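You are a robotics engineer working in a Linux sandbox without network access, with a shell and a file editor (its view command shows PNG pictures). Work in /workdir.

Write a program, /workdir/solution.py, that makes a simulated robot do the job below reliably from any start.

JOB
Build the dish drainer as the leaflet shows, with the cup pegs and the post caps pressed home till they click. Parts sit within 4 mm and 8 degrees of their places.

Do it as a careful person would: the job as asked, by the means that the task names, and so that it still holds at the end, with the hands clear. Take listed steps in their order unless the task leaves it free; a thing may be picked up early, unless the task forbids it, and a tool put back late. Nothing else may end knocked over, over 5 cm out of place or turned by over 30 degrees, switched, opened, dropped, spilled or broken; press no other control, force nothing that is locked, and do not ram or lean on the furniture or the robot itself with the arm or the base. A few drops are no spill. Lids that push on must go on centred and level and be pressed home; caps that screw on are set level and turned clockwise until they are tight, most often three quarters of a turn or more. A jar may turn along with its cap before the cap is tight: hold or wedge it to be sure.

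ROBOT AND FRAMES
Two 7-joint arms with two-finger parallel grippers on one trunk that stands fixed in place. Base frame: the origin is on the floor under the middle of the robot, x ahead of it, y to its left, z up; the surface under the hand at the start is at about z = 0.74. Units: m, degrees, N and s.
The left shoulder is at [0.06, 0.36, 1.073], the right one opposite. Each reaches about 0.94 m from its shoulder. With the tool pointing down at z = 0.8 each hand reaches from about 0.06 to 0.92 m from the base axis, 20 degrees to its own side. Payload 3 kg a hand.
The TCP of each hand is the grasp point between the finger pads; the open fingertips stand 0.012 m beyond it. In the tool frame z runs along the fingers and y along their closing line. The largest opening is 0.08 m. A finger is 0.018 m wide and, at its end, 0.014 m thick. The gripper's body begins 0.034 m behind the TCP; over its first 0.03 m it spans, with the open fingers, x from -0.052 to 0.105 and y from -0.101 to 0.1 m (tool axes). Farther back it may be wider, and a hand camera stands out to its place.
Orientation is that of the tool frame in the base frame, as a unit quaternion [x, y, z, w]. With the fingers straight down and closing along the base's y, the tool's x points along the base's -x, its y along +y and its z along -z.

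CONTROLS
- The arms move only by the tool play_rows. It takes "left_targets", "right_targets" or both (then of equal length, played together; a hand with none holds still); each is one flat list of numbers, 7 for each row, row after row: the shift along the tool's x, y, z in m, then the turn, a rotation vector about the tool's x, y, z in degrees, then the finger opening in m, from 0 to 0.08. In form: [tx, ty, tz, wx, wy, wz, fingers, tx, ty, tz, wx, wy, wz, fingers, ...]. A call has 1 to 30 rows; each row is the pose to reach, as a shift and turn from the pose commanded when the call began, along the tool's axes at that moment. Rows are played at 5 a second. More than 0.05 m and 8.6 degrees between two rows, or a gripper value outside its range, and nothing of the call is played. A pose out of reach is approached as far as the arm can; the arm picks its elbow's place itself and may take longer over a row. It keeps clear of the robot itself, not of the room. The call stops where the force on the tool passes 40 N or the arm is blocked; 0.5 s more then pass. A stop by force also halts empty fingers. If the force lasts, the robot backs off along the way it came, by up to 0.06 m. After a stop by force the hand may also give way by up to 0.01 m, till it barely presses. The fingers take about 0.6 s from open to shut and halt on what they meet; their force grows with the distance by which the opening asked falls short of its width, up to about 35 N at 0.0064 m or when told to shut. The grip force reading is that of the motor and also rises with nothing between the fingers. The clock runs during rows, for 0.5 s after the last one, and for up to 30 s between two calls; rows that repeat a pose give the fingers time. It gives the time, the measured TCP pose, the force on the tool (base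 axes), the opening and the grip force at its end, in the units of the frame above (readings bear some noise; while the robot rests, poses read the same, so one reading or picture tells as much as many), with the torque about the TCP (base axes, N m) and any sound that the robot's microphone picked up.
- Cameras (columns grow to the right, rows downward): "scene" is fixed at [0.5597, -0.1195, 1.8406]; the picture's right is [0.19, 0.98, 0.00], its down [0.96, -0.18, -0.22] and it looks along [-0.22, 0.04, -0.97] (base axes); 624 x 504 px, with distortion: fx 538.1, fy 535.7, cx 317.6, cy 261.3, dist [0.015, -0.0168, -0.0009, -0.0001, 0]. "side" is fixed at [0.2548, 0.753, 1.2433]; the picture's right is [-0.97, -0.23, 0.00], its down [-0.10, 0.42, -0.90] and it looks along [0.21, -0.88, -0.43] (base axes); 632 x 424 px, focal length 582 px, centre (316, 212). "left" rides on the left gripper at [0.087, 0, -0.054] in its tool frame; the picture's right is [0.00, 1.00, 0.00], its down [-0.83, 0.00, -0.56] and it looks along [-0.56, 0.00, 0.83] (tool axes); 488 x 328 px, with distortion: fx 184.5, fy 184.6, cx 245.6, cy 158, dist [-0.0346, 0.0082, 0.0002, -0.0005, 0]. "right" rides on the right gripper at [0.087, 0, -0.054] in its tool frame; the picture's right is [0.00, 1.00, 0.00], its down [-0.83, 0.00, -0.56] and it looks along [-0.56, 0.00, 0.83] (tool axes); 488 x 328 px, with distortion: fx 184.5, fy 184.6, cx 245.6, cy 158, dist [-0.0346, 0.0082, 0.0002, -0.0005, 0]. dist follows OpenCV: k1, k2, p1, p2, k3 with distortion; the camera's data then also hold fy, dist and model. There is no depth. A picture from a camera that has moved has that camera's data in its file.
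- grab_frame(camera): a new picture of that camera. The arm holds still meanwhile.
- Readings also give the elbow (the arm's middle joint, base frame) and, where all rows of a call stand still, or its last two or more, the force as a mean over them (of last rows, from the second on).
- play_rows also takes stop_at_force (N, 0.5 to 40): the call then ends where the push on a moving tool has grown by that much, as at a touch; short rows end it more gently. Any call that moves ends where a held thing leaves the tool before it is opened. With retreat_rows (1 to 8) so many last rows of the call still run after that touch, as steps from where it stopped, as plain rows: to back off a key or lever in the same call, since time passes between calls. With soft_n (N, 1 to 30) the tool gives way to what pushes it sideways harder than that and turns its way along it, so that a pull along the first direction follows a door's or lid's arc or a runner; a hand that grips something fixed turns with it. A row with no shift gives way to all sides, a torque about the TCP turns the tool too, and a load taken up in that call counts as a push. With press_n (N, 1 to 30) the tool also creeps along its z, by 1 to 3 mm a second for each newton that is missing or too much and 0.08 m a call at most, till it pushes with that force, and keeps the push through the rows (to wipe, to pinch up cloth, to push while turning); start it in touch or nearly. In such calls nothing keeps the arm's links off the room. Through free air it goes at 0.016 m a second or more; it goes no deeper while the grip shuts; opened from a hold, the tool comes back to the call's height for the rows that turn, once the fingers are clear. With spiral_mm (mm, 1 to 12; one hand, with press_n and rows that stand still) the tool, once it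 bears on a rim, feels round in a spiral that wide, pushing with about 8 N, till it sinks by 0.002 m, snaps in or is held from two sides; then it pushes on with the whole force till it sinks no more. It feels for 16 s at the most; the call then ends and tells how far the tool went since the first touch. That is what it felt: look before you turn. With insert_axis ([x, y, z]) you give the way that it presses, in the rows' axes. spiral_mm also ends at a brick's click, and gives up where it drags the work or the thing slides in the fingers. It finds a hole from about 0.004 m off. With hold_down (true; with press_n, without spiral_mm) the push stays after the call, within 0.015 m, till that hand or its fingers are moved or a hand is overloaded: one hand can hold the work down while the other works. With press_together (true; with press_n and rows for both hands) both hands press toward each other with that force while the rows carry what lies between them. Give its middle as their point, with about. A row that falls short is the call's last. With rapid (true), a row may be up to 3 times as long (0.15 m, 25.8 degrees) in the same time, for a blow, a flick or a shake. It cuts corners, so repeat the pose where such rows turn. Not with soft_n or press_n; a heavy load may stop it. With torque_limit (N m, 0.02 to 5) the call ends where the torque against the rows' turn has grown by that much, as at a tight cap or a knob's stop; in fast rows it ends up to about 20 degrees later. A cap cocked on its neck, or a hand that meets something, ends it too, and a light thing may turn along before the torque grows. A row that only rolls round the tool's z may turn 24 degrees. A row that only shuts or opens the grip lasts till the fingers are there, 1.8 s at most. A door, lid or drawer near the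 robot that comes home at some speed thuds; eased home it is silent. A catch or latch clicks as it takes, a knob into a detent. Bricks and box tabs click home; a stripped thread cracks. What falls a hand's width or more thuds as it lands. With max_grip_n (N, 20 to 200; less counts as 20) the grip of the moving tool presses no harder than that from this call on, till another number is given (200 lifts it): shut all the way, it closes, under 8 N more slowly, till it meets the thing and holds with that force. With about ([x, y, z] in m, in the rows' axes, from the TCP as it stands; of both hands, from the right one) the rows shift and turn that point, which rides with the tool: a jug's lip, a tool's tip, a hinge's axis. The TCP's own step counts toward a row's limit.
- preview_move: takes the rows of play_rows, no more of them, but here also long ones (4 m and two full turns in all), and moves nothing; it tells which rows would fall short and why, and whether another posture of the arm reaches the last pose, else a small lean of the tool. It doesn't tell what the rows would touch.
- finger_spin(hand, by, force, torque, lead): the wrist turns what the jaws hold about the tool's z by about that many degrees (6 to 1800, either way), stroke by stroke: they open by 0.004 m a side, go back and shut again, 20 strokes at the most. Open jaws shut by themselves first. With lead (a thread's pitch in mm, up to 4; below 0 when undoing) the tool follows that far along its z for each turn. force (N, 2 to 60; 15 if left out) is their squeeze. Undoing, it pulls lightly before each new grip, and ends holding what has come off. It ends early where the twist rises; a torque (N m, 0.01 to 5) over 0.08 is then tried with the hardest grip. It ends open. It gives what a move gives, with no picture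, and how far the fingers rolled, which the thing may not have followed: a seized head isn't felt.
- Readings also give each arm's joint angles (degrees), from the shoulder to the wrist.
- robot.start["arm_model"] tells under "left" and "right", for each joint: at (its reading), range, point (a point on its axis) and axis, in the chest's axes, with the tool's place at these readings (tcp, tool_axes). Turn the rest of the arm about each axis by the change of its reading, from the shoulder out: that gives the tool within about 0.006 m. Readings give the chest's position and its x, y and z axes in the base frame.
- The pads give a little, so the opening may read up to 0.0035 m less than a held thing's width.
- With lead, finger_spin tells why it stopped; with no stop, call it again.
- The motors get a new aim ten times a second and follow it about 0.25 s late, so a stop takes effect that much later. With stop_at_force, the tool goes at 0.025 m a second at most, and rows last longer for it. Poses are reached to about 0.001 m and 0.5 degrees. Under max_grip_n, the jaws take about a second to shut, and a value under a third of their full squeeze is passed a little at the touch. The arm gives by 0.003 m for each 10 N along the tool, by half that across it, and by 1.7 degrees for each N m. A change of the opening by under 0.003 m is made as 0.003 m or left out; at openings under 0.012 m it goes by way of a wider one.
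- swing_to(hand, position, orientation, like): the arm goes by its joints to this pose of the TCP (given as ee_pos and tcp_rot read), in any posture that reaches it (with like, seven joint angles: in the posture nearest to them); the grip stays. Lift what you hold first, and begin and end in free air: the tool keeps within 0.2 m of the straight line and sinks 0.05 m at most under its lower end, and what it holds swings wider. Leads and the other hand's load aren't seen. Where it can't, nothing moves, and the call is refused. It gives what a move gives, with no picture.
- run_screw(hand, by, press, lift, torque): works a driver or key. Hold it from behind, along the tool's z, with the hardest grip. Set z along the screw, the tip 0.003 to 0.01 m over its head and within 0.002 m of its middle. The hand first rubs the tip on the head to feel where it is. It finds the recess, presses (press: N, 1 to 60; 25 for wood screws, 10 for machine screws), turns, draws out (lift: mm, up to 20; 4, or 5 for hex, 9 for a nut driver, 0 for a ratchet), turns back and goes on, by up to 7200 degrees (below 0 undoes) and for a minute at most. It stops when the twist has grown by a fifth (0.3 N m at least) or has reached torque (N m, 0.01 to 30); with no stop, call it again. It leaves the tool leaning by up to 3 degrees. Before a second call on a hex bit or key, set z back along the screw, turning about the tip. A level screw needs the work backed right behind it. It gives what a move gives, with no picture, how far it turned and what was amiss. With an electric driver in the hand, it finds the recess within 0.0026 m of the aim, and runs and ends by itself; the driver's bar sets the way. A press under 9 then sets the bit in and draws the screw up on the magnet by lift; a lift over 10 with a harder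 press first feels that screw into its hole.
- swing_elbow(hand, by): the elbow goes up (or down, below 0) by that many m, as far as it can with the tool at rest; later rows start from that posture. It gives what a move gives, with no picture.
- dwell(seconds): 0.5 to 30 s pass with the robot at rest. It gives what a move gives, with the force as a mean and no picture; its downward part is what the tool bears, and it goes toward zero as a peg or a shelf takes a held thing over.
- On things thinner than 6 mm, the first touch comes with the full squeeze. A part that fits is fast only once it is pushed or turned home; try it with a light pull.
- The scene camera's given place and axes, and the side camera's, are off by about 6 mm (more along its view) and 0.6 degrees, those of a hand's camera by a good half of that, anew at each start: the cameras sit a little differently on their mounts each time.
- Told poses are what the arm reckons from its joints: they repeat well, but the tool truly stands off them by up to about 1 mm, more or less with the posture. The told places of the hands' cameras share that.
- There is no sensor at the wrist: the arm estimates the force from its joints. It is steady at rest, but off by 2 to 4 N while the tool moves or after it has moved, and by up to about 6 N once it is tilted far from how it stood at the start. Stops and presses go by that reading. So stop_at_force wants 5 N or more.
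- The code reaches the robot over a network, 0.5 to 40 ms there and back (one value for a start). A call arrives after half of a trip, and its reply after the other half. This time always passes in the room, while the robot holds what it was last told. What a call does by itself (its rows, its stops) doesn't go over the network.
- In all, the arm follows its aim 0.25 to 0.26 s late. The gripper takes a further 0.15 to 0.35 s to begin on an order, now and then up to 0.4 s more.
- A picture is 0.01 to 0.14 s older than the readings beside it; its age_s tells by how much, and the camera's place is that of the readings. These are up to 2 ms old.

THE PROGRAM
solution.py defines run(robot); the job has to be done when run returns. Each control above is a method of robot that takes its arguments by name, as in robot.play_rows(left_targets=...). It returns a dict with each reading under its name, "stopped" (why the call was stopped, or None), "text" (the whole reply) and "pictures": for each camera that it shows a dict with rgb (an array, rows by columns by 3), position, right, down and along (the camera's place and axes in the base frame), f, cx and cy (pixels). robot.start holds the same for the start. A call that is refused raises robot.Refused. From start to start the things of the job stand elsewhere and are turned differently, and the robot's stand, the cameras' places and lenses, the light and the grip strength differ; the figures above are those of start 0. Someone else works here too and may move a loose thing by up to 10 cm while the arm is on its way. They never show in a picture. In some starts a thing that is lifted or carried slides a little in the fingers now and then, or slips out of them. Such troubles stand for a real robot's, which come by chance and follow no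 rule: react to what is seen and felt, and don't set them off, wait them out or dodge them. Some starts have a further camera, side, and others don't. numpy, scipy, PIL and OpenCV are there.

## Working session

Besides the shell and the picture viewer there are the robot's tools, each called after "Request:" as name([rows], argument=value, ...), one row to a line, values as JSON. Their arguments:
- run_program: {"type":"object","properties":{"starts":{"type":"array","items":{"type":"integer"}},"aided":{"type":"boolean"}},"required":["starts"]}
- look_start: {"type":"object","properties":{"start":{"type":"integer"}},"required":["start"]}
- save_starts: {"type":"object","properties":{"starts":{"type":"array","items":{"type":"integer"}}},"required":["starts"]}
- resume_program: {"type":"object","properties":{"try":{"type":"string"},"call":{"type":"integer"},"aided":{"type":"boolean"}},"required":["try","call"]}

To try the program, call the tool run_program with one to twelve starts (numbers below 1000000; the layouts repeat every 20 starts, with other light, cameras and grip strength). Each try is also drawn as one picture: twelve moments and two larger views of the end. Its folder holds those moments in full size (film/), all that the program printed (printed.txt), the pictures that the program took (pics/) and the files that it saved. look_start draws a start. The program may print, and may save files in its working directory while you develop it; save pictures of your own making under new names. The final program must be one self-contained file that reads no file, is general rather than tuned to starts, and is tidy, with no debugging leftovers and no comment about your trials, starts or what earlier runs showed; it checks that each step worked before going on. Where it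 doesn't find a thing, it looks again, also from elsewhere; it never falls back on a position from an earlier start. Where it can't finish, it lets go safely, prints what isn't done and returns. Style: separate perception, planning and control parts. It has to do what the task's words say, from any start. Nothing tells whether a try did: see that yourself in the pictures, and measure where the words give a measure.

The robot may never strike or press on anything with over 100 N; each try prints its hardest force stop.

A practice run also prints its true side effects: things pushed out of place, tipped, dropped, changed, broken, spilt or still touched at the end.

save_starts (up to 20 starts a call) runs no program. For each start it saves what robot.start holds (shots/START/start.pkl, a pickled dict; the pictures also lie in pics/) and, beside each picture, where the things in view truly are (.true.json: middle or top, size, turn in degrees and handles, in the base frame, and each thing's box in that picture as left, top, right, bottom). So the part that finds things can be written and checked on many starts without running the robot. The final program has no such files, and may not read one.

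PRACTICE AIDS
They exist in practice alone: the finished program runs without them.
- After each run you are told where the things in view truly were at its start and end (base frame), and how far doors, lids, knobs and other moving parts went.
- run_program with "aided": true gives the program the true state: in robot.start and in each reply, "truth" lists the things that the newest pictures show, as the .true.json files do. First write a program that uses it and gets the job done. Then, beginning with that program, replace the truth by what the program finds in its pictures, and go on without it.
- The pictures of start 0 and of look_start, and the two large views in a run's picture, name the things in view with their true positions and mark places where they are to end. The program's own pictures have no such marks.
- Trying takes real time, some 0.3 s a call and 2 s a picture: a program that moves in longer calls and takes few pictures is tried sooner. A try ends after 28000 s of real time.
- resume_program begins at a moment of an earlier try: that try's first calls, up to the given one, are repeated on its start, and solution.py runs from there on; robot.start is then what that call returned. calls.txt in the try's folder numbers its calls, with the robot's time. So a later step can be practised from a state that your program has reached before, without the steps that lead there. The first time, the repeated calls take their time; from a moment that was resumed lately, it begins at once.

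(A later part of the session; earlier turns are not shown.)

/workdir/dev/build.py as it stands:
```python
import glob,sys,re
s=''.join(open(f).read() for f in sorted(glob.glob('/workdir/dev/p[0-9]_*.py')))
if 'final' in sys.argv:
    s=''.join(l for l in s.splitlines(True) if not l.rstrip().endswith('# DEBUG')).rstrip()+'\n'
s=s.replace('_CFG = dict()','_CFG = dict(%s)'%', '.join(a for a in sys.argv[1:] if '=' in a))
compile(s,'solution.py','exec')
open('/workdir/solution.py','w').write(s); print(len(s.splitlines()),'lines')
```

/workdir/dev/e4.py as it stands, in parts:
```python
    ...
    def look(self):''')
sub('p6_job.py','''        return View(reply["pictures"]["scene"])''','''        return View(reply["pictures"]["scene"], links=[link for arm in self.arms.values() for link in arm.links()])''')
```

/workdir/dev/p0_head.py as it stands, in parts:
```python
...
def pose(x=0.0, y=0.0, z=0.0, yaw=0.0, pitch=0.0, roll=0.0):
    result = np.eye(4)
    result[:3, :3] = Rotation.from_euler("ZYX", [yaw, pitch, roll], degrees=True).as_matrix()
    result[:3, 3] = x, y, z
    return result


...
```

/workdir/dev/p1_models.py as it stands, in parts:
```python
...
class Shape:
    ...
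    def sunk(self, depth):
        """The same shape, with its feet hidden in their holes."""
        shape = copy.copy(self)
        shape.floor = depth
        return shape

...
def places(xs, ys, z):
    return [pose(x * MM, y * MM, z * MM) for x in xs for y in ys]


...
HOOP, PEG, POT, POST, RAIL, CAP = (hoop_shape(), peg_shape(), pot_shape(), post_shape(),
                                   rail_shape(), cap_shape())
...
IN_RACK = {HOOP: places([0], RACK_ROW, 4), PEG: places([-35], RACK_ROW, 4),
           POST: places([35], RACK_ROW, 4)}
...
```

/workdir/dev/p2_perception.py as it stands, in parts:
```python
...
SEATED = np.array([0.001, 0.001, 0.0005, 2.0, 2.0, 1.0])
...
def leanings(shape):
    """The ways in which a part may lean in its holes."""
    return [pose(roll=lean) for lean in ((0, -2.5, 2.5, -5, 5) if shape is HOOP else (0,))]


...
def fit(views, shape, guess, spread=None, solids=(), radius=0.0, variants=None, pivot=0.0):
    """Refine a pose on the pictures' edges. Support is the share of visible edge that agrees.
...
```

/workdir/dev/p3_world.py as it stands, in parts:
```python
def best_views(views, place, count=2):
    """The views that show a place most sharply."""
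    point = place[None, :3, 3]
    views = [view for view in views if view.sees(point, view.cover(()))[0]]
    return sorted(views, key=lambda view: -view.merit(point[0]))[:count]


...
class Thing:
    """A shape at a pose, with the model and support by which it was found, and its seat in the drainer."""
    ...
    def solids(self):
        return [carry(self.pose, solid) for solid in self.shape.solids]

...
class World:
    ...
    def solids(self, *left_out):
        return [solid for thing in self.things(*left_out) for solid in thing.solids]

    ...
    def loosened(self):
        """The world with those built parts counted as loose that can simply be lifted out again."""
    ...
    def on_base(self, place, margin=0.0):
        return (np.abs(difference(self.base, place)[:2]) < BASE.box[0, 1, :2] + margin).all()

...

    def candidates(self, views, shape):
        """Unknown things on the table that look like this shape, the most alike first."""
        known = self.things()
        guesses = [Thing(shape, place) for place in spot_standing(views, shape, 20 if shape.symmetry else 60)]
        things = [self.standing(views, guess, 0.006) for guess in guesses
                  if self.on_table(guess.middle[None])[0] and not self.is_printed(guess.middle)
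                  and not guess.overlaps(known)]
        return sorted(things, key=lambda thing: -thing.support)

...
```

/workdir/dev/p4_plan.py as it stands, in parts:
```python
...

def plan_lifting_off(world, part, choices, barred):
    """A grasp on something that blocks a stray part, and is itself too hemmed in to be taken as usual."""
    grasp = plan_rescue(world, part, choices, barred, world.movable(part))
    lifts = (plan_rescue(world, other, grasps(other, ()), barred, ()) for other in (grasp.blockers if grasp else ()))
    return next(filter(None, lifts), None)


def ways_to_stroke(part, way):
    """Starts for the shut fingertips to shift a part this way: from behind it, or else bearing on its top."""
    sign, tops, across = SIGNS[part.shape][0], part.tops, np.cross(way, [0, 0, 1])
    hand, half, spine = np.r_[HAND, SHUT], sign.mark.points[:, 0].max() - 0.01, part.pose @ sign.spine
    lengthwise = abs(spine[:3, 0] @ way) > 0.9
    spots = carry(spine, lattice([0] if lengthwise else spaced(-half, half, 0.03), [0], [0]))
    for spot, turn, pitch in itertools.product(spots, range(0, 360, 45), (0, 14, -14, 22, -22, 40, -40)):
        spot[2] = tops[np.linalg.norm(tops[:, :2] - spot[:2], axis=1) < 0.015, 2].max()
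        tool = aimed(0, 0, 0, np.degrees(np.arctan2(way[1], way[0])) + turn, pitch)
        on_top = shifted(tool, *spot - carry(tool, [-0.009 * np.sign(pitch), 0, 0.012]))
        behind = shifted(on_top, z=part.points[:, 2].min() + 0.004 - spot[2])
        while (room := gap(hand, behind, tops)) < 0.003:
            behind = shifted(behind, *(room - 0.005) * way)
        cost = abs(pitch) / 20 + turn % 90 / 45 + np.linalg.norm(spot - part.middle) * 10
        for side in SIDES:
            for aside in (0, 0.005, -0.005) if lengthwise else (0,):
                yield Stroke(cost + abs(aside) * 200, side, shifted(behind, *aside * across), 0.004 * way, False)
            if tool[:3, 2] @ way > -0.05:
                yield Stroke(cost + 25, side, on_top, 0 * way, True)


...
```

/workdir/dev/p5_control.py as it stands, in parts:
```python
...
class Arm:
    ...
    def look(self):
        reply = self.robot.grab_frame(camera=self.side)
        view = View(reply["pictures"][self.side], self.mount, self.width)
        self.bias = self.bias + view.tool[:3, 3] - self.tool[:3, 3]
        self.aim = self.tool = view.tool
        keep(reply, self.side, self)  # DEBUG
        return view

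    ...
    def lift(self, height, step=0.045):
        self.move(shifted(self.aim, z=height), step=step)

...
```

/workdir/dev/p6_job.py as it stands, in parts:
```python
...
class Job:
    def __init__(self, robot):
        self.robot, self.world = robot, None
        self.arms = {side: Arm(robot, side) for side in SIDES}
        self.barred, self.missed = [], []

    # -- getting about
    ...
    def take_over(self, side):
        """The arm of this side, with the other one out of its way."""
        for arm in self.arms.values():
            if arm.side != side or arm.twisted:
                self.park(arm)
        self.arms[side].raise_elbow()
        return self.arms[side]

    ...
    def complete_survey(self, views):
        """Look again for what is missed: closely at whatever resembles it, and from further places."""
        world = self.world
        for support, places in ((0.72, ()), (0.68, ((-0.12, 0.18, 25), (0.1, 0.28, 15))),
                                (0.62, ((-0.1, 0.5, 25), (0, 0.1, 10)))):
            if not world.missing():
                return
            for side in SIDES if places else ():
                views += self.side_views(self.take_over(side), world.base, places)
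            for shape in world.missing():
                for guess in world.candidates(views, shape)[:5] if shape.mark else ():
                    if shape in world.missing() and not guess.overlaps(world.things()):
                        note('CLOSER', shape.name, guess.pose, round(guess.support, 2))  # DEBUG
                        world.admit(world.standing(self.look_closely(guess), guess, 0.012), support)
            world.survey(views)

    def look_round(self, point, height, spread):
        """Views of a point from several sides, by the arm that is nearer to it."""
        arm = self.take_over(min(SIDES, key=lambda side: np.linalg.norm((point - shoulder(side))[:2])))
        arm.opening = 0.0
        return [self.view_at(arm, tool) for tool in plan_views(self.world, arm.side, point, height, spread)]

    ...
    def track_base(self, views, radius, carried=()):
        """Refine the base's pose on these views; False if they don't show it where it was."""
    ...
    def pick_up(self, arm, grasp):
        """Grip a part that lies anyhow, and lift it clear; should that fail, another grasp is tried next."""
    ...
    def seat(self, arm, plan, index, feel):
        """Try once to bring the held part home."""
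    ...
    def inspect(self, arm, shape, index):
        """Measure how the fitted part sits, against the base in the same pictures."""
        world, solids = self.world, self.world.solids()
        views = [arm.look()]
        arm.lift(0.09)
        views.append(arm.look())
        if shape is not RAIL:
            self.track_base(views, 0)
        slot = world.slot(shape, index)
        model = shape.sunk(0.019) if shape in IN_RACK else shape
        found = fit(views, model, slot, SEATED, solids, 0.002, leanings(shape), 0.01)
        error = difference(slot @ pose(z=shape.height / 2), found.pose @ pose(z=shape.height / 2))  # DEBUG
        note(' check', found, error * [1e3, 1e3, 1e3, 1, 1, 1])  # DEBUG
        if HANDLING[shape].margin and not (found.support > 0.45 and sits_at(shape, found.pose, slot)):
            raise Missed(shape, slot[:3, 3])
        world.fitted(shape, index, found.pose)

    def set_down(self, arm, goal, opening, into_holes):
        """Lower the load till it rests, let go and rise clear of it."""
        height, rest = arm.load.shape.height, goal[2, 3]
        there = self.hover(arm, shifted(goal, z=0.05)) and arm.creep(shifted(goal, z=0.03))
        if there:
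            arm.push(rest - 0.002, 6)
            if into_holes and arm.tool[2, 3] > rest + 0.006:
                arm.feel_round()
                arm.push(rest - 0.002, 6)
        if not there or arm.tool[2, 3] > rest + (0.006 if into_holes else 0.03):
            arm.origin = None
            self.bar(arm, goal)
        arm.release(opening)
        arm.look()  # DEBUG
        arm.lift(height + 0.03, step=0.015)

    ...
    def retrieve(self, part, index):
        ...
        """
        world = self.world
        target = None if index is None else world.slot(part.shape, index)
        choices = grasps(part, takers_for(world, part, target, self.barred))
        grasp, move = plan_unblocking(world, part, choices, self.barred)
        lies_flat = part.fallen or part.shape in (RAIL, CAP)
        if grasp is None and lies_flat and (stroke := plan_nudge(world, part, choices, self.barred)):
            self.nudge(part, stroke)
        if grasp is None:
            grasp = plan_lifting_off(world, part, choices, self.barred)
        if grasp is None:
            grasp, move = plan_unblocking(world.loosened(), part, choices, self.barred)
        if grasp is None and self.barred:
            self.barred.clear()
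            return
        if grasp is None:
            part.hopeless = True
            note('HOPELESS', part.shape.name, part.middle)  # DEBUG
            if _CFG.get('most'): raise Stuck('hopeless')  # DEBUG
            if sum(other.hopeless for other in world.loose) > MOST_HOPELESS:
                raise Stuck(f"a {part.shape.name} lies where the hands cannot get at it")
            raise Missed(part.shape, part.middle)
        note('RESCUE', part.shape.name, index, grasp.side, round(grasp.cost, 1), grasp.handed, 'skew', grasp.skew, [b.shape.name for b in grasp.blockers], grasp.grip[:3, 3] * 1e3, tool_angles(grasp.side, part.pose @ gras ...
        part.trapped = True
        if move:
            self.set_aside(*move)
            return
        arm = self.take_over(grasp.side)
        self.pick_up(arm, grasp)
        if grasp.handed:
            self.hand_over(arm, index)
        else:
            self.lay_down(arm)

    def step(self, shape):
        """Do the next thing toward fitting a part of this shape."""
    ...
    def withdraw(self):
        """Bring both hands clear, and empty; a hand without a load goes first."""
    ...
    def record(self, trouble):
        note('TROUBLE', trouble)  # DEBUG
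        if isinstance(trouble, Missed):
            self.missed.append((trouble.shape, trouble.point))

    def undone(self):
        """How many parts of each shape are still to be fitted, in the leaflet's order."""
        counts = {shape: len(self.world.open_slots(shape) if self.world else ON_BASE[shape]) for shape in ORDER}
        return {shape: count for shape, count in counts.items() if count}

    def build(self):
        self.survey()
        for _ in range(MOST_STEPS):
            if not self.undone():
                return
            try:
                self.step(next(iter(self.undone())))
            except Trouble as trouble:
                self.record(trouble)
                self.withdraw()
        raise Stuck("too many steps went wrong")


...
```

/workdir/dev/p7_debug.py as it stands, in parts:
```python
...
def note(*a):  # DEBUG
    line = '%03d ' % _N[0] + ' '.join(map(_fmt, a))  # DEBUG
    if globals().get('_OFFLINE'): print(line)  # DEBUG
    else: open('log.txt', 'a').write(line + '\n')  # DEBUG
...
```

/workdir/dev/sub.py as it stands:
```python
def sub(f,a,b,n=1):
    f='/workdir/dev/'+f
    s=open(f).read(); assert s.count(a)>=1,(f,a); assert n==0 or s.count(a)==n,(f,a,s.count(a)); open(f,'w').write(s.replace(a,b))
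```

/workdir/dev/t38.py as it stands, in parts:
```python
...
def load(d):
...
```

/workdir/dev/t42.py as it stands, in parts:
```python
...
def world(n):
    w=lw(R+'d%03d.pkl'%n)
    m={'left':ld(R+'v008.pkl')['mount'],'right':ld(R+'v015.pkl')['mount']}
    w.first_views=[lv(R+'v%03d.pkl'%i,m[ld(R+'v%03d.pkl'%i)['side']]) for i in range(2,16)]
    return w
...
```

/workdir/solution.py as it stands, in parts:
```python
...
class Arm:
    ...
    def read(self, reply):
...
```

```bash
cd /workdir/dev; mkdir -p old13; cp p*.py old13/; cat > /tmp/e1.py <<'E'
from sub import sub
sub('p6_job.py', """        self.barred, self.missed = [], []
""", """        self.barred, self.missed, self.stirred = [], [], False
""")
sub('p6_job.py', """        world, solids = self.world, self.world.solids()
        views = [arm.look()]
        arm.lift(0.09)
""", """        world = self.world
        views = [arm.look()]
        arm.lift(0.09)
""")
sub('p6_job.py', """        model = shape.sunk(0.019) if shape in IN_RACK else shape
        found = fit(views, model, slot, SEATED, solids, 0.002, leanings(shape), 0.01)
        error =""", """        found = world.seated(views, Thing(shape, slot))
        error =""")
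sub('p3_world.py', """    def candidates(self, views, shape):
""", """    def seated(self, views, part):
        \"\"\"The fit of a part that should sit in its place on the base.\"\"\"
        shape = part.shape
        model = shape.sunk(0.019) if shape in IN_RACK else shape
        return fit(views, model, part.pose, SEATED, self.solids(part), 0.002, leanings(shape), 0.01)

    def candidates(self, views, shape):
""")
sub('p6_job.py', """    def set_down(self, arm, goal, opening, into_holes):
""", """    def audit(self):
        \"\"\"After a mishap at the drainer, see that the parts which merely stand in it are still in their places.\"\"\"
        views = self.look_round(self.world.base[:3, 3], 0.3, 0.1)
        self.stirred = False
        if not self.track_base(views[:3], 0.015):
            return
        scene = self.world.loosened()
        for part in scene.loose:
            if part.seat in self.world.built:
                found = scene.seated(best_views(views, pose(*part.middle), 3), part)
                note(' audit', part.shape.name, part.seat[1], found)  # DEBUG
                if found.support < 0.45 and found.count > 100:
                    del self.world.built[part.seat]
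                    self.missed.append((part.shape, part.middle))

    def set_down(self, arm, goal, opening, into_holes):
""")
sub('p6_job.py', """        arm = self.take_over(grasp.side)
        self.pick_up(arm, grasp)
""", """        arm = self.take_over(grasp.side)
        self.stirred |= world.on_base(pose(*grasp.part.middle), 0.03)
        self.pick_up(arm, grasp)
""")
sub('p6_job.py', """            self.missed.append((trouble.shape, trouble.point))
""", """            self.missed.append((trouble.shape, trouble.point))
            self.stirred |= self.world.on_base(pose(*trouble.point), 0.03)
""")
sub('p6_job.py', """            if not self.undone():
                return
            try:
                self.step(next(iter(self.undone())))
""", """            try:
                if self.stirred and not self.missed:
                    self.audit()
                if not self.undone():
                    return
                self.step(next(iter(self.undone())))
""")
E
PYTHONPATH=. python3 /tmp/e1.py; cat p5_control.py; cat xp.py; cat x2.py
```

```text
# ---------------------------------------------------------------------------
# Control
# ---------------------------------------------------------------------------

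class Trouble(Exception):
    """A step did not work."""


class Stuck(Exception):
    """The job cannot be finished."""


class Missed(Trouble):
    """A part has left the fingers, or is not where it was thought to be."""

    def __init__(self, shape, point):
        super().__init__(f"a {shape.name} has gone astray")
        self.shape, self.point = shape, point


class Arm:
    """One arm. Its poses are those that its camera's data give, which are the most exact."""

    def __init__(self, robot, side):
        self.robot, self.side = robot, side
        self.mount, self.bias, self.clicks = np.eye(4), np.zeros(3), 0
        self.load = self.origin = None
        self.read(robot.start)
        self.aim, self.opening = self.tool, min(self.width, 0.08)

    def read(self, reply):
        self.tool = np.eye(4)
        self.tool[:3, :3] = Rotation.from_quat(reply[f"{self.side}_tcp_rot"]).as_matrix()
        self.tool[:3, 3] = reply[f"{self.side}_ee_pos"] + self.bias
        self.width = reply[f"{self.side}_gripper_width"]
        self.elbow = np.array(reply[f"{self.side}_elbow"])
        _, _, upper_roll, _, lower_roll, _, _ = reply[f"{self.side}_joint angles"]
        self.twisted = abs(upper_roll) > 70 or abs(lower_roll) > 110
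        self.joints, self.text = reply[f"{self.side}_joint angles"], reply.get("text", "")  # DEBUG
        self.force = np.array(reply[f"{self.side}_contact_force"])  # DEBUG
        self.stopped = reply.get("stopped")
        _LAST.update(time=reply.get("time"))  # DEBUG
        heard = [line for line in reply.get("text", "").splitlines() if line.startswith("heard")]
        self.clicks += any("snap" in line or "click" in line for line in heard)
        if heard or self.stopped: note('   !', self.side, heard, (self.stopped or '').split(';')[0].replace('the force on the tool changed by as much as was asked', 'F'), self.tool, self.force)  # DEBUG

    def check_load(self):
        if self.load and (self.width < 0.003 or "left the tool" in (self.stopped or "")):
            shape, self.load, self.origin = self.load.shape, None, None
            note('SLIP', shape.name, self.tool)  # DEBUG
            raise Missed(shape, self.tool[:3, 3])

    def links(self):
        """Solids that enclose the arm as it stands."""
        joints = [shoulder(self.side), self.elbow, wrist(self.side, self.tool), self.tool[:3, 3]]
        cube = lattice(*[(-0.07, 0.07)] * 3)
        return [np.r_[start + cube, end + cube] for start, end in zip(joints, joints[1:])]

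    def look(self):
        reply = self.robot.grab_frame(camera=self.side)
        view = View(reply["pictures"][self.side], self.mount, self.width)
        self.bias = self.bias + view.tool[:3, 3] - self.tool[:3, 3]
        self.aim = self.tool = view.tool
        keep(reply, self.side, self)  # DEBUG
        return view

    def rows(self, poses):
        rows = [np.r_[difference(self.aim, goal), self.opening] for goal in poses]
        return {f"{self.side}_targets": np.concatenate(rows).tolist()}

    def order(self, control, goal, **arguments):
        """Call one of the robot's controls, which is to end at the goal; False if the call was stopped."""
        try:
            self.read(control(**arguments))
        except self.robot.Refused as refusal:
            raise Trouble(f"a move was refused: {refusal}") from refusal
        self.aim = self.tool if self.stopped else goal
        self.check_load()
        return not self.stopped

    def play(self, poses, **options):
        debug_drop(self, poses, options)  # DEBUG
        return self.order(self.robot.play_rows, poses[-1], **self.rows(poses), **options)

    def swing_to_parking(self):
        goal = parking(self.side)
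        note('SWING', self.side, self.tool, np.round(self.joints))  # DEBUG
        self.order(self.robot.swing_to, goal, hand=self.side, position=goal[:3, 3].tolist(),
                   orientation=Rotation.from_matrix(goal[:3, :3]).as_quat().tolist(), like=PARKED_JOINTS)

    def raise_elbow(self):
        """Bring the elbow back up, if it has drifted round to one side."""
        reach = unit((wrist(self.side, self.tool) - shoulder(self.side)) * (1, 1, 0))
        note('   elbow', self.side, round(np.cross(reach, self.elbow - shoulder(self.side))[2], 3), np.round(self.joints))  # DEBUG
        if abs(np.cross(reach, self.elbow - shoulder(self.side))[2]) > 0.1:
            self.order(self.robot.swing_elbow, self.aim, hand=self.side, by=0.2)
            note('   raised', self.side, round(np.cross(reach, self.elbow - shoulder(self.side))[2], 3), np.round(self.joints), difference(self.aim, self.tool) * 1e3)  # DEBUG

    def move(self, *goals, step=0.045, **options):
        """Go through the goals in free air; False if the arm was stopped or fell short."""
        poses = path(self.side, [self.aim, *goals], step) + [goals[-1]]
        for first in range(0, len(poses), 30):
            if not self.play(poses[first:first + 30], **options):
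                return False
            error = difference(self.aim, self.tool)
            if np.linalg.norm(error[:3]) > 0.006 or np.linalg.norm(error[3:]) > 2:
                note('   short', self.side, self.aim, error * [1e3, 1e3, 1e3, 1, 1, 1], np.round(self.joints), [l[-90:] for l in self.text.splitlines() if 'row' in l and 'short' in l or 'would' in l or 'reach' in l][:1])  # DEBUG
                self.aim = self.tool
                return False
        return True

    def creep(self, goal):
        """Go slowly to the goal, among things; False if the hand touched one."""
        return self.move(goal, step=0.008, stop_at_force=8)

    def close_in(self, goal, tolerance):
        """Bring the open fingers round a part; False, and back out, if they touch more than this short of it."""
        start = self.aim
        if self.move(goal, step=0.0045, stop_at_force=7):
            return True
        note(' touch', (self.tool - goal)[:3, 3] * 1e3)  # DEBUG
        there = np.linalg.norm((self.tool - goal)[:3, 3]) < tolerance
        self.move(shifted(self.tool, *0.0007 * unit((start - goal)[:3, 3])) if there else start, step=0.005)
        return there

    def lift(self, height, step=0.045):
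        self.move(shifted(self.aim, z=height), step=step)

    def push(self, z, force):
        """Go slowly down to this height, or until the tool bears with this force."""
        poses = path(self.side, [self.aim, at_height(self.aim, z)], 0.0025)
        for first in range(0, len(poses), 25):
            if not self.play(poses[first:first + 25], stop_at_force=force):
                break
        note('   push', round(z, 4), self.tool, self.force)  # DEBUG
        if not self.stopped:
            self.play([at_height(self.aim, self.tool[2, 3])] * 2)

    def bear_down(self, poses, force, **options):
        """Go through the poses while pressing straight down with this force."""
        self.play(poses, press_n=force, insert_axis=(-self.aim[2, :3]).tolist(), **options)
        self.aim = self.tool

    def feel_round(self):
        """Search in a spiral for the hole that the held part has missed."""
        self.bear_down([self.aim] * 10, 10, spiral_mm=4)

    def grip(self, width, tolerance=0.003):
        """Shut the fingers; False, with the fingers open again, if what they meet is not this wide."""
        opening, self.opening = self.opening, 0.0
        self.play([self.aim] * 3)
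        note(' grip', self.width, self.force)  # DEBUG
        holds = abs(self.width + 0.001 - width) < tolerance
        if not holds:
            self.release(opening)
        return holds

    def release(self, opening):
        self.opening, self.load, self.origin = min(opening, 0.08), None, None
        self.play([self.aim] * 3)
# usage: xp.py RUN_startN viewno script.py [k=v] -> solution.py that restores the world at that view and runs the script's xp(job)
import sys,glob,pickle,base64,zlib,subprocess
d,n,script=sys.argv[1],int(sys.argv[2]),sys.argv[3]
subprocess.run(['python3','/workdir/dev/build.py',*sys.argv[4:]])
R=f'/workdir/runs/{d}/'
ld=lambda f:pickle.load(open(f,'rb'))
wf=sorted(f for f in glob.glob(R+'d[0-9]*.pkl') if int(f[-7:-4])<=n)
w=ld(wf[-1] if wf else R+'world.pkl')
mounts={'left':ld(R+'v008.pkl')['mount'],'right':ld(R+'v015.pkl')['mount']}
first=[]
for i in range(2,16):
    p=ld(R+f'v{i:03d}.pkl'); p['mount']=mounts[p['side']]; p.pop('truth'); first.append(p)
blob=base64.b64encode(zlib.compress(pickle.dumps((w,mounts,first)))).decode()
open('/workdir/solution.py','a').write(f'''
import base64,zlib
def restore(robot):
    d,mounts,first=pickle.loads(zlib.decompress(base64.b64decode("{blob}")))
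    SH={{s.name:s for s in ORDER}}
    w=World(d['base']); w.racks=[Thing(RACK,p) for p in d['racks']]; w.loose=[Thing(SH[n],p) for n,p in d['loose']]
    w.built={{(SH[n],i):ON_BASE[SH[n]][i] for n,i in d["built"]}}; w.holes={{SH[n]:h for n,h in d['holes'].items()}}
    w.table,w.bench,w.clutter,w.leaflet=d['table'],d['bench'],d['clutter'],d['leaflet']
    w.first_views=[View(dict(p,rgb=cv2.imdecode(p['png'],1)),p['mount'],p['w']) for p in first]
    job=Job(robot); job.world=w; _N[0]=300
    for side,arm in job.arms.items(): arm.mount=mounts[side]
    dump('world',w)
    return job
'''+open(script).read()+'''
def run(robot): xp(restore(robot))
''')
g=[l for l in open(R+'calls.txt') if 'grab_frame' in l]; print('call',g[n-1].split()[0])
def xp(job):
    job.survey=lambda: None
    try: job.build()
    except (Trouble, Stuck) as r: print('gave up', r)
    job.withdraw()
```

```bash
cd /workdir/runs; grep -E "SLIP|TROUBLE|FOUND|RESCUE|HOPELESS|NUDGE|LAY|ASIDE|INJECT|INSTALL|HUNT" 040_start200/log.txt | head -50 | cut -c1-170; ls 040_start200/d*.pkl | head -20; echo; grep -E "SLIP|TROUBLE|FOUND|RESCUE|HOPELESS|NUDGE|LAY|ASIDE|INJECT" 040_start201/log.txt | cut -c1-170 | tail -12;  grep -E "SLIP|TROUBLE|FOUND|RESCUE|HOPELESS|NUDGE|LAY|ASIDE|INJECT" 040_start202/log.txt | cut -c1-170 | head -22
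```

```text
015 INSTALL plate hoop 0 right 4.0 (0.5155 -0.3495 0.7440 -179.7) lean -10 [0.6 t180 o27] [2.4 t0 o27]
023 INSTALL plate hoop 1 right 2.6 (0.5157 -0.3955 0.7440 -179.7) lean 0 [0.0 t180 o27] [2.6 t0 o20]
031 INSTALL plate hoop 2 right 2.6 (0.5160 -0.4415 0.7440 -179.7) lean 0 [0.0 t180 o27] [2.5 t0 o20]
039 INSTALL plate hoop 3 right 6.9 (0.5162 -0.4875 0.7440 -179.7) lean 30 [1.2 t180 o27] [2.7 t0 o20]
053 TROUBLE a plate hoop has gone astray
053 HUNT plate hoop [0.5 -0.06 0.75]
063 HUNT plate hoop [0.42 0.08 0.74]
068 HUNT plate hoop [0.42 -0.22 0.74]
073 HUNT plate hoop [0.42 0.38 0.74]
078 HUNT plate hoop [0.42 -0.52 0.74]
083 FOUND plate hoop [0.5 -0.06 0.78] 61 true [-0.12 -0.08 3.63] 56
083 RESCUE plate hoop 3 right 4.5 True skew 0 [] [-42 0 14] [88.5 -13.7 -0] 0.02
087 INSTALL plate hoop 3 left 6.9 (0.4017 0.0446 0.9354 -7.6) lean 20 [2.3 t0 o23] [2.6 t0 o20]
090 TROUBLE the hand did not get to its place
090 LAY plate hoop (0.2817 0.0290 0.7555 -91.0) [89 20 -0] 95
091 HUNT plate hoop [0.32 0.06 0.75]
101 FOUND plate hoop [0.33 0.12 0.75] 84 true [0.33 0.27 2.3] 83
101 RESCUE plate hoop 3 left 3.1 True skew 0 [] [-41.9 7.73 16.1] [-97.1 9.07 -0] 0.02
104 TROUBLE a plate hoop has gone astray
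104 HUNT plate hoop [0.33 0.12 0.75]
114 FOUND plate hoop [0.33 0.12 0.75] 84 true [0.36 0.17 2.31] 83
114 RESCUE plate hoop 3 left 7.4 False skew 0 [] [-0 0 87.5] [-7 -0.44 0] 0.027
117 TROUBLE a plate hoop has gone astray
117 HUNT plate hoop [0.33 0.12 0.75]
127 FOUND plate hoop [0.33 0.12 0.75] 84 true [0.25 0.36 2.26] 83
127 RESCUE plate hoop 3 right 7.7 False skew 0 [] [0 0 87.5] [-7.05 -0.93 0] 0.027
130 TROUBLE a plate hoop has gone astray
130 HUNT plate hoop [0.33 0.13 0.75]
140 FOUND plate hoop [0.33 0.12 0.75] 84 true [0.42 0.27 2.36] 83
140 RESCUE plate hoop 3 right 8.5 False skew 0 [] [-41.9 7.73 16.1] [82.9 -8.98 -0] 0.02
143 TROUBLE a plate hoop has gone astray
143 HUNT plate hoop [0.33 0.13 0.75]
153 FOUND plate hoop [0.33 0.12 0.75] 84 true [0.46 0.27 2.29] 83
153 RESCUE plate hoop 3 left 8.2 False skew 0 [] [0 0 87.5] [-6.92 14.3 -0] 0.027
156 TROUBLE a plate hoop has gone astray
156 HUNT plate hoop [0.33 0.12 0.75]
166 FOUND plate hoop [0.33 0.12 0.75] 84 true [0.45 0.22 2.29] 83
166 RESCUE plate hoop 3 right 8.9 False skew 0 [] [0.78 2.88 87.8] [-6.9 14.5 -0] 0.027
169 TROUBLE a plate hoop has gone astray
169 HUNT plate hoop [0.33 0.13 0.75]
179 FOUND plate hoop [0.33 0.12 0.75] 84 true [0.24 0.27 2.36] 83
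179 RESCUE plate hoop 3 right 9.1 False skew 0 [] [0 0 87.5] [173 0.58 0] 0.027
182 TROUBLE a plate hoop has gone astray
182 HUNT plate hoop [0.33 0.13 0.75]
192 FOUND plate hoop [0.33 0.12 0.75] 84 true [0.18 0.42 2.48] 83
192 RESCUE plate hoop 3 left 9.2 False skew 0 [] [-0 0 87.5] [-187 0.69 0] 0.027
195 TROUBLE a plate hoop has gone astray
195 HUNT plate hoop [0.33 0.12 0.75]
205 FOUND plate hoop [0.33 0.12 0.75] 84 true [0.4 0.32 2.31] 83
205 RESCUE plate hoop 3 right 9.6 False skew 0 [] [-2.46 9.07 86.1] [-4.99 -15 -15.2] 0.027
040_start200/d053.pkl
040_start200/d063.pkl
040_start200/d068.pkl
040_start200/d073.pkl
040_start200/d078.pkl
040_start200/d091.pkl
040_start200/d104.pkl
040_start200/d117.pkl
040_start200/d130.pkl
040_start200/d143.pkl
040_start200/d156.pkl
040_start200/d169.pkl
040_start200/d182.pkl
040_start200/d195.pkl
040_start200/d208.pkl
040_start200/d221.pkl
040_start200/d234.pkl
040_start200/d247.pkl
040_start200/d260.pkl
040_start200/d273.pkl

206 FOUND cutlery pot [0.52 -0.39 0.8] 0 true [-1.58 -1.26 -0.3] 0
209 INJECT (0.3676 -0.4343 0.8880 161.4)
209 TROUBLE a cutlery pot has gone astray
249 FOUND cutlery pot [0.3 -0.46 0.77] 88 true [-2.2 0.1 1.99] 90
249 RESCUE cutlery pot 1 right 8.2 False skew 0 [] [0 0 28] [27.6 2.33 15] 0.068
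253 LAY cutlery pot (0.3010 0.0869 0.7671 39.4) [219 -0 -0] 90
274 FOUND cutlery pot [0.32 0.11 0.77] 92 true [-0.05 1.19 1.7] 90
274 RESCUE cutlery pot 1 right 0.5 True skew 0 [] [0 0 28] [40.7 1.97 -0] 0.068
290 INJECT (0.3608 -0.2035 0.8921 -147.2)
290 TROUBLE a corner post has gone astray
300 FOUND corner post [0.38 -0.29 0.75] 91 true [-0.73 -2.07 0.52] 90
300 HOPELESS corner post [0.38 -0.29 0.75]
015 ASIDE side rail 0 left (0.3560 -0.1384 0.7400 1.6) (0.3460 -0.1384 0.7400 1.6) [0.8 t180 o33] [0.8 t180 o33]
031 SLIP plate hoop (0.4940 -0.1025 0.8867 -175.9)
031 TROUBLE a plate hoop has gone astray
041 FOUND plate hoop [0.48 -0.1 0.76] 88 true [1.9 0.62 0.81] 88
041 RESCUE plate hoop 1 right 4.8 True skew 0 [] [-41.9 -9.5 14] [102 -1.83 -0] 0.02
054 ASIDE side rail 0 left (0.3472 -0.1386 0.7400 1.8) (0.3422 -0.1386 0.7400 1.8) [0.8 t180 o33] [1.1 t180 o29]
062 INJECT (0.5020 -0.2278 0.8845 -176.8)
062 TROUBLE a plate hoop has gone astray
072 FOUND plate hoop [0.55 -0.2 0.77] 91 true [1.92 1.13 1.28] 90
072 RESCUE plate hoop 2 right 1.2 True skew 0 [] [-42 -0 42] [73.1 1.03 0] 0.02
088 INJECT (0.5123 -0.4397 0.8775 -179.0)
088 TROUBLE a plate hoop has gone astray
098 FOUND plate hoop [0.51 -0.33 0.76] 111 true [2.15 0.33 0.95] 111
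098 RESCUE plate hoop 3 right 2.6 True skew 0 [] [41.9 5.8 12.4] [-86.2 6.36 -0] 0.02
121 INJECT (0.3480 -0.1335 0.8681 173.8)
121 TROUBLE a cup peg has gone astray
131 FOUND cup peg [0.38 -0.18 0.75] 93 true [-83.7 -353 -43.1] 0
131 RESCUE cup peg 1 right 18.4 False skew 0 [side rail] [-8 -0 91] [75.8 -2.84 0] 0.023
131 ASIDE side rail 0 left (0.3436 -0.1390 0.7400 1.9) (0.3436 0.0210 0.7400 5.0) [2.4 t180 o33] [1.5 t180 o33]
135 SLIP side rail (0.3427 -0.0404 0.8445 93.6)
135 TROUBLE a side rail has gone astray
145 FOUND side rail [0.34 -0.07 0.75] 0 true [1.53 0.54 0] 0
```

```bash
cd /workdir/dev; cat > x3.py <<'E'
def xp(job):
    global MOST_STEPS
    MOST_STEPS=7
    job.missed.append((HOOP, np.array([0.5,-0.06,0.75]))); job.stirred=True
    job.survey=lambda: None
    job.undone0=job.undone
    job.undone=lambda: {s:c for s,c in job.undone0().items() if s is HOOP}
    try: job.build()
    except (Trouble, Stuck) as r: print('gave up', r)
    job.withdraw()
E
python3 xp.py 040_start200 53 x3.py; grep -n "^05[23] " ../runs/040_start200/log.txt | cut -c1-150; sed -n '/grab_frame/=' ../runs/040_start200/calls.txt | sed -n 53p; sed -n 1,3p ../runs/040_start200/calls.txt
```

```text
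2616 lines
call 136
108:053  base (0.4974 -0.1027 0.7403 -1.0)|0.90,2270
109:053  check (0.5006 -0.0656 0.7502 -0.8)|0.30,250 [1.84 3.9 -0.35 -5.71 -0.85 0.16]
110:053 TROUBLE a plate hoop has gone astray
111:053    elbow right -0.063 [-8 -20 -34 135 -12 63 -35]
112:053 HUNT plate hoop [0.5 -0.06 0.75]
113:053    elbow right -0.063 [-8 -20 -34 135 -12 63 -35]
136
1 1.7 s play_rows
2 2.8 s play_rows
3 5.7 s play_rows
```

Request:
resume_program(try="040_start200", call=136, aided=true)

```text
start 200: the program ran to its end; ended at 826 s after 249 calls; force stops 0; side effects: none; picture: runs/041_start200/film.png
truly, at the start (base frame, m): drainer base middle [0.497, -0.105, 0.755], turned -91.0 degrees; plate hoop middle [0.516, -0.351, 0.791], turned -90.0 degrees; corner post middle [0.536, 0.269, 0.809], turned -90.0 degrees; plate hoop middle [0.516, -0.397, 0.791], turned -90.0 degrees; corner post middle [0.536, 0.223, 0.809], turned -90.0 degrees; plate hoop middle [0.516, -0.443, 0.791], turned -90.0 degrees; corner post middle [0.536, 0.177, 0.809], turned -90.0 degrees; plate hoop middle [0.516, -0.489, 0.791], turned -90.0 degrees; corner post middle [0.536, 0.131, 0.809], turned -90.0 degrees; cutlery pot middle [0.367, -0.387, 0.79], turned -129.0 degrees; side rail middle [0.293, -0.209, 0.747], turned -87.0 degrees; cutlery pot middle [0.418, -0.504, 0.79], turned 91.0 degrees; side rail middle [0.338, -0.111, 0.747], turned -91.0 degrees; cup peg middle [0.466, 0.269, 0.792], turned -90.0 degrees; post cap middle [0.371, 0.18, 0.749], turned -102.0 degrees; cup peg middle [0.466, 0.223, 0.792], turned -90.0 degrees
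truly, at the end (base frame, m): drainer base middle [0.498, -0.105, 0.755], turned -91.0 degrees; plate hoop middle [0.501, 0.038, 0.797], turned -91.0 degrees; corner post middle [0.536, 0.269, 0.809], turned -90.0 degrees; plate hoop middle [0.5, 0.004, 0.797], turned -91.0 degrees; corner post middle [0.536, 0.223, 0.809], turned -90.0 degrees; plate hoop middle [0.499, -0.035, 0.797], turned 89.0 degrees; corner post middle [0.536, 0.177, 0.809], turned -90.0 degrees; plate hoop middle [0.498, -0.066, 0.797], turned -91.0 degrees; corner post middle [0.536, 0.131, 0.809], turned -90.0 degrees; cutlery pot middle [0.367, -0.387, 0.79], turned -129.0 degrees; side rail middle [0.293, -0.209, 0.747], turned -87.0 degrees; cutlery pot middle [0.418, -0.504, 0.79], turned 91.0 degrees; side rail middle [0.336, -0.112, 0.747], turned -90.0 degrees; cup peg middle [0.466, 0.269, 0.792], turned -90.0 degrees; post cap middle [0.371, 0.18, 0.749], turned -102.0 degrees; cup peg middle [0.466, 0.223, 0.792], turned -90.0 degrees
```

```bash
cd /workdir/runs; grep -E "SLIP|TROUBLE|FOUND|RESCUE|HOPELESS|NUDGE|LAY|ASIDE|INJECT|INSTALL|HUNT|audit|base|check" 041_start200/log.txt | head -70 | cut -c1-170; cat 041_start200/printed.txt
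```

```text
300 HUNT plate hoop [0.5 -0.06 0.75]
310  base (0.4973 -0.1033 0.7402 -1.0)|0.90,4066
310 HUNT plate hoop [0.42 0.08 0.74]
315 HUNT plate hoop [0.42 -0.22 0.74]
320 HUNT plate hoop [0.42 0.38 0.74]
325 HUNT plate hoop [0.42 -0.52 0.74]
330 FOUND plate hoop [0.5 -0.06 0.78] 58 true [0.39 1.13 1.33] 56
335  base (0.4973 -0.1034 0.7402 -1.0)|0.94,2924
335  audit plate hoop 0 (0.4994 0.0364 0.7513 -1.1)|0.92,474
335  audit plate hoop 1 (0.4980 0.0018 0.7513 -1.1)|0.85,420
335  audit plate hoop 2 (0.4975 -0.0319 0.7513 -0.8)|0.81,371
335 RESCUE plate hoop 3 right 4.8 True skew 0 [] [-42.5 -7.71 16.1] [88.6 -16.8 0] 0.02
339 INSTALL plate hoop 3 left 4.0 (0.4040 0.0541 0.9326 -6.0) lean 0 [1.4 t0 o20] [2.6 t0 o20]
344  base (0.4971 -0.1043 0.7411 -1.0)|0.93,934
345  base (0.4971 -0.1042 0.7412 -1.0)|0.93,1811
348  base (0.4972 -0.1042 0.7411 -1.0)|0.86,2045
348  check (0.4981 -0.0655 0.7516 -1.0)|0.91,271 [0.23 0.7 0.47 0.11 0.05 -0.02]
353  base (0.4973 -0.1033 0.7402 -1.0)|0.93,2899
353  audit plate hoop 0 (0.4995 0.0365 0.7511 -1.2)|0.89,475
353  audit plate hoop 1 (0.4984 0.0011 0.7511 -1.2)|0.86,421
353  audit plate hoop 2 (0.5001 -0.0318 0.7503 -0.5)|0.26,417
353  audit plate hoop 3 (0.4983 -0.0644 0.7507 -1.0)|0.86,447
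353 HUNT plate hoop [0.5 -0.03 0.8]
363  base (0.4973 -0.1029 0.7402 -1.0)|0.90,4148
363 FOUND plate hoop [0.4 -0.07 0.75] 91 true [0.1 1.81 1.79] 90
363 RESCUE plate hoop 2 right 8.5 False skew 0 [] [0 0 87.5] [32.2 1.58 -0] 0.023
367 LAY plate hoop (0.3010 0.0869 0.7540 -1.1) [179 -0 0] 91
368 HUNT plate hoop [0.3 0.13 0.75]
378 FOUND plate hoop [0.3 0.13 0.75] 88 true [0.2 -0.22 1.76] 88
383  base (0.4973 -0.1034 0.7403 -1.0)|0.94,3281
383  audit plate hoop 0 (0.4996 0.0363 0.7509 -0.8)|0.91,476
383  audit plate hoop 1 (0.4984 0.0020 0.7507 -1.1)|0.86,425
383  audit plate hoop 3 (0.4980 -0.0646 0.7505 -1.1)|0.86,459
383 RESCUE plate hoop 2 left 3.0 True skew 0 [] [42 8 42] [-91.3 -1.76 -0] 0.02
387 INSTALL plate hoop 2 right 2.6 (0.3207 -0.0650 0.9093 9.8) lean 0 [0.1 t0 o27] [2.5 t0 o20]
392  base (0.4975 -0.1033 0.7403 -1.0)|0.92,832
393  base (0.4974 -0.1034 0.7403 -1.0)|0.93,1610
396  base (0.4973 -0.1033 0.7403 -1.0)|0.88,1939
396  check (0.4979 -0.0315 0.7511 -1.1)|0.89,273 [-0.26 -2.23 0.7 2.44 0.39 -0.14]
```

```bash
cd /workdir/runs; ls 041_start200 | grep -v "^[vhd][0-9]" ; ls 041_start200/film 041_start200/pics | head -40; cat ../dev/brief.py; python3 - <<'E'
import pickle
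for n in (395,396):
    p=pickle.load(open('/workdir/runs/041_start200/v%03d.pkl'%n,'rb'))
    for t in p['truth']:
        if t['name'] in('plate hoop','drainer base'): print(n,t)
E
grep -n "ON_BASE" -A12 ../dev/p1_models.py | head -50; tail -22 041_start200/log.txt
```

```text
calls.txt
film
film.png
log.txt
pics
printed.txt
solution.py
world.pkl
041_start200/film:
00_0s.png
01_30s.png
02_60s.png
03_108s.png
04_139s.png
05_179s.png
06_225s.png
07_309s.png
08_451s.png
09_559s.png
10_703s.png
11_826s.png

041_start200/pics:
163_right.json
163_right.png
165_right.json
165_right.png
167_right.json
167_right.png
169_right.json
169_right.png
171_right.json
171_right.png
173_right.json
173_right.png
176_right.json
176_right.png
178_right.json
178_right.png
180_right.json
180_right.png
182_right.json
182_right.png
184_right.json
184_right.png
188_left.json
188_left.png
190_left.json
import sys,re,glob
def vec(l,k=0): return [float(x) for x in re.findall(r'\[([^\[\]]*)\]',l)[k].split()]
args=[a for a in sys.argv[1:] if a!='all']
for d in [x for a in args for x in sorted(glob.glob('/workdir/runs/'+a+'*'))]:
    print('==',d.split('/')[-1], open(d+'/printed.txt').read().strip()[-300:] if glob.glob(d+'/printed.txt') else '')
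    out=[['',False]]
    def add(s,bad=False): out[-1][0]+=' '+s; out[-1][1]|=bad
    for l in open(d+'/log.txt'):
        t=l.split()
        if t[1] in('INSTALL','ASIDE'): out.append(['%s %s %s%s %s'%(t[0],t[1][0],t[3],t[4] if t[1][0]=='I' else '',t[5][0]+(' c'+t[6] if t[1][0]=='I' else '')),t[1][0]=='A' or float(t[6])>6])
        elif t[1]=='hold':
            v=vec(l)
            big=max(abs(v[0]),abs(v[1]))>1.2 or abs(v[2])>2.5 or max(map(abs,v[3:]))>1.5 or float(t[-1])<.45
            if big: add('<%s w%s %s |%s>'%(t[0],t[2],' '.join('%.1f'%x for x in v),t[-1]),True)
        elif t[1]=='seated': add('s%s,%s'%(t[2],t[3]),abs(float(t[2]))>2.6 or out[-1][0].count(' s')>1)
        elif t[1] in('high','low','base'):
            s=min(map(float,re.findall(r'\|([\d.]+),',l)))
            if s<.62: add('%s:%s%.2f'%(t[0],t[1],s),True)
        elif t[1]=='TROUBLE' or t[1].isupper(): add(l.strip()[:110],True)
        elif t[1]=='short': add('short',True)
        elif t[1]=='!' and not re.search(r"\[(heard: snap)?\] (stopped in row \d+ \(\w+ hand\): F)? ?\(",l): add('!'+l[:3]+l[10:130].strip(),True)
        elif t[1]=='check':
            v=vec(l); s=float(l.split('|')[1].split(',')[0])
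            if s<.6 or max(map(abs,v[:3]))>2: add('%s:check%.2f %s'%(t[0],s,v),True)
    print('\n'.join(s for s,b in out if b or 'all' in sys.argv))
395 {'name': 'drainer base', 'centre': [0.498, -0.105, 0.755], 'size': [0.364, 0.2, 0.03], 'yaw': -91.0, 'tilt': 0, 'foot_top_z': [0.74, 0.77]}
395 {'name': 'plate hoop', 'centre': [0.501, 0.038, 0.797], 'size': [0.013, 0.091, 0.094], 'yaw': -91.0, 'tilt': 4, 'foot_top_z': [0.75, 0.845]}
395 {'name': 'plate hoop', 'centre': [0.5, 0.004, 0.797], 'size': [0.013, 0.091, 0.094], 'yaw': -91.0, 'tilt': 4, 'foot_top_z': [0.75, 0.845]}
395 {'name': 'plate hoop', 'centre': [0.499, -0.035, 0.797], 'size': [0.013, 0.091, 0.094], 'yaw': 89.0, 'tilt': 3, 'foot_top_z': [0.75, 0.845]}
395 {'name': 'plate hoop', 'centre': [0.498, -0.066, 0.797], 'size': [0.013, 0.091, 0.094], 'yaw': -91.0, 'tilt': 0, 'foot_top_z': [0.75, 0.844]}
396 {'name': 'drainer base', 'centre': [0.498, -0.105, 0.755], 'size': [0.364, 0.2, 0.03], 'yaw': -91.0, 'tilt': 0, 'foot_top_z': [0.74, 0.77]}
396 {'name': 'plate hoop', 'centre': [0.501, 0.038, 0.797], 'size': [0.013, 0.091, 0.094], 'yaw': -91.0, 'tilt': 4, 'foot_top_z': [0.75, 0.845]}
396 {'name': 'plate hoop', 'centre': [0.5, 0.004, 0.797], 'size': [0.013, 0.091, 0.094], 'yaw': -91.0, 'tilt': 4, 'foot_top_z': [0.75, 0.845]}
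396 {'name': 'plate hoop', 'centre': [0.499, -0.035, 0.797], 'size': [0.013, 0.091, 0.094], 'yaw': 89.0, 'tilt': 3, 'foot_top_z': [0.75, 0.845]}
396 {'name': 'plate hoop', 'centre': [0.498, -0.066, 0.797], 'size': [0.013, 0.091, 0.094], 'yaw': -91.0, 'tilt': 0, 'foot_top_z': [0.75, 0.844]}
241:ON_BASE = {HOOP: places([0], (140, 106, 72, 38), 10), PEG: places((38, -38), (-62, -4), 10.7),
242-           POT: places((34, -34), [-126], 10), POST: places((82, -82), (-165, 165), 11),
243-           RAIL: places((82, -82), [0], 115), CAP: places((82, -82), (-165, 165), 129)}
244-
245-# How a part is held and fitted.
246-#   height, width, yaw: the TCP's height over its foot, its width there, and the tool's yaw on it
247-#   swing, slide: how far the hand's camera can follow it, should it swing or slide down between the pads
248-#   entry: how deep it goes into or over its seat
249-#   margin: how high the hand may end with the part yet seated; None where only a click tells
250-Handling = namedtuple("Handling", "height width yaw swing slide entry margin")
251-HANDLING = {HOOP: Handling(0.084, 0.013, 0, 15, 0, 0.018, 0.013),
252-            PEG: Handling(0.079, 0.013, 0, 0, 0, 0.015, None),
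253-            POT: Handling(0.083, 0.054, 0, 0, 0.024, 0.011, 0.005),
387   route [0.34 0.13 0.38 0.08] [0.88 0.92]
387    elbow left 0.0 [41 -10 -0 150 0 40 -40]
387   route [0.38 0.08 0.36 -0.05] [0.95 0.9 0.85 0.85 0.89 0.9 0.95]
387 OFFER left [48 8 -8 154 139 76 -167]
387 INSTALL plate hoop 2 right 2.6 (0.3207 -0.0650 0.9093 9.8) lean 0 [0.1 t0 o27] [2.5 t0 o20]
389  high (0.3216 -0.0653 0.9082 10.8)|0.88,295 [-0.91 -0.26]
390  low (0.3216 -0.0648 0.9082 11.2)|0.89,131 (0.3217 -0.0653 0.9087 11.0)|0.87,426 [-1.14 -0.45]
390  grip 0.0115 [0.7 0.1 1.3]
391    elbow left 0.025 [-29 -17 -15 136 -5 61 -41]
391   route [0.32 -0.06 0.5 -0.03] [1.07 1.02 0.97 0.96 0.91]
392    hold 0.0115 [-0 -0 -0 -1.59 -0 0] 0.85
392  base (0.4975 -0.1033 0.7403 -1.0)|0.92,832
393    hold 0.0115 [0.02 0.02 -0 -1.65 -0 0] 0.83
393  base (0.4974 -0.1034 0.7403 -1.0)|0.93,1610
393    ! right [] stopped in row 16 (right hand): F (0.4981 -0.0312 0.8357 178.7) [-1 -0.9 1.2]
393    push 0.822 (0.4981 -0.0312 0.8357 178.7) [-1 -0.9 1.2]
393  seated 1.7 0 [-0.16 0.24]
394    hold 0.0115 [0.01 -0.02 -0.01 -1.49 -0 0] 0.91
394  error [0.56 0.75 1.44 0.17 -0.22 -0.25]
396  base (0.4973 -0.1033 0.7403 -1.0)|0.88,1939
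396  check (0.4979 -0.0315 0.7511 -1.1)|0.89,273 [-0.26 -2.23 0.7 2.44 0.39 -0.14]
396    elbow right 0.042 [-72 -18 25 135 8 62 -52]
```

```bash
cd /workdir/dev; cat > /tmp/e2.py <<'E'
from sub import sub
import re
sub('p6_job.py', """        if grasp is None:
            grasp = plan_lifting_off(world, part, choices, self.barred)
""", "")
s=open('p4_plan.py').read()
i=s.index('def plan_lifting_off'); j=s.index('def ways_to_stroke')
open('p4_plan.py','w').write(s[:i]+s[j:])
sub('p6_job.py', "self.stirred |= world.on_base(pose(*grasp.part.middle), 0.03)", "self.stirred |= world.on_base(pose(*part.middle), 0.03)")
E
PYTHONPATH=. python3 /tmp/e2.py; cat build.py; python3 build.py; python3 lint.py; python3 build.py final; python3 lint.py; grep -n "DEBUG\|_CFG\|note(\|dump(\|pickle" ../solution.py; awk 'length>120' ../solution.py | wc -l; cp ../solution.py final_a.py
```

```text
import glob,sys,re
s=''.join(open(f).read() for f in sorted(glob.glob('/workdir/dev/p[0-9]_*.py')))
if 'final' in sys.argv:
    s=''.join(l for l in s.splitlines(True) if not l.rstrip().endswith('# DEBUG')).rstrip()+'\n'
s=s.replace('_CFG = dict()','_CFG = dict(%s)'%', '.join(a for a in sys.argv[1:] if '=' in a))
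compile(s,'solution.py','exec')
open('/workdir/solution.py','w').write(s); print(len(s.splitlines()),'lines')
2607 lines
LONG 1130 161 if found.support > 0.5: note('   stray', shape.name, part.middle, roun
LONG 1813 202 if heard or self.stopped: note('   !', self.side, heard, (self.stopped
LONG 1862 131 note('   elbow', self.side, round(np.cross(reach, self.elbow - shoulde
LONG 1865 175 note('   raised', self.side, round(np.cross(reach, self.elbow - should
LONG 1875 229 note('   short', self.side, self.aim, error * [1e3, 1e3, 1e3, 1, 1, 1]
LONG 2217 121 note(' lying', found, (found.pose - part.pose)[:3, 3] * 1e3, debug_tru
LONG 2263 187 note('   hold', round(arm.width, 4), difference(held @ pose(z=handling
LONG 2299 135 note(' seated', round((arm.tool[2, 3] - home) * 1e3, 1), arm.clicks - 
LONG 2403 180 note('INSTALL', plan.part.shape.name, index, plan.side, round(plan.cos
LONG 2424 170 note('INSTALL', shape.name, index, plan.side, round(plan.cost, 1), pla
LONG 2435 149 note('NUDGE', part.shape.name, stroke.side, stroke.start, tool_angles(
LONG 2476 252 note('RESCUE', part.shape.name, index, grasp.side, round(grasp.cost, 1
LONG 2570 121 if isinstance(a, np.ndarray) and a.shape == (4, 4): return '(%.4f %.4f
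LONG 2571 142 if isinstance(a, np.ndarray): return '[' + ' '.join('%.3g' % round(x, 
LONG 2581 142 p['truth'] = reply.get('truth'); _LAST['truth'] = _LAST.get('truth', [
LONG 2585 336 pickle.dump(dict(base=w.base, racks=[r.pose for r in w.racks], loose=[
LONG 2591 174 if not _RNG: _RNG.append(np.random.default_rng(int(abs(arm.robot.start
LONG 2593 199 if not giver and _RNG[0].random() < _CFG.get(shape.name.split()[1], 0)
LONG 2600 127 rows = np.array(list(arm.rows(poses[:k + 3]).values())[0]).reshape(-1,
LONG 2602 148 shape, arm.aim, arm.load, arm.fuse, arm.origin = arm.load.shape, arm.t
UNUSED def run
UNUSED local debug_hold view
[] 128114
2503 lines
UNUSED def run
[] 119505
0
```

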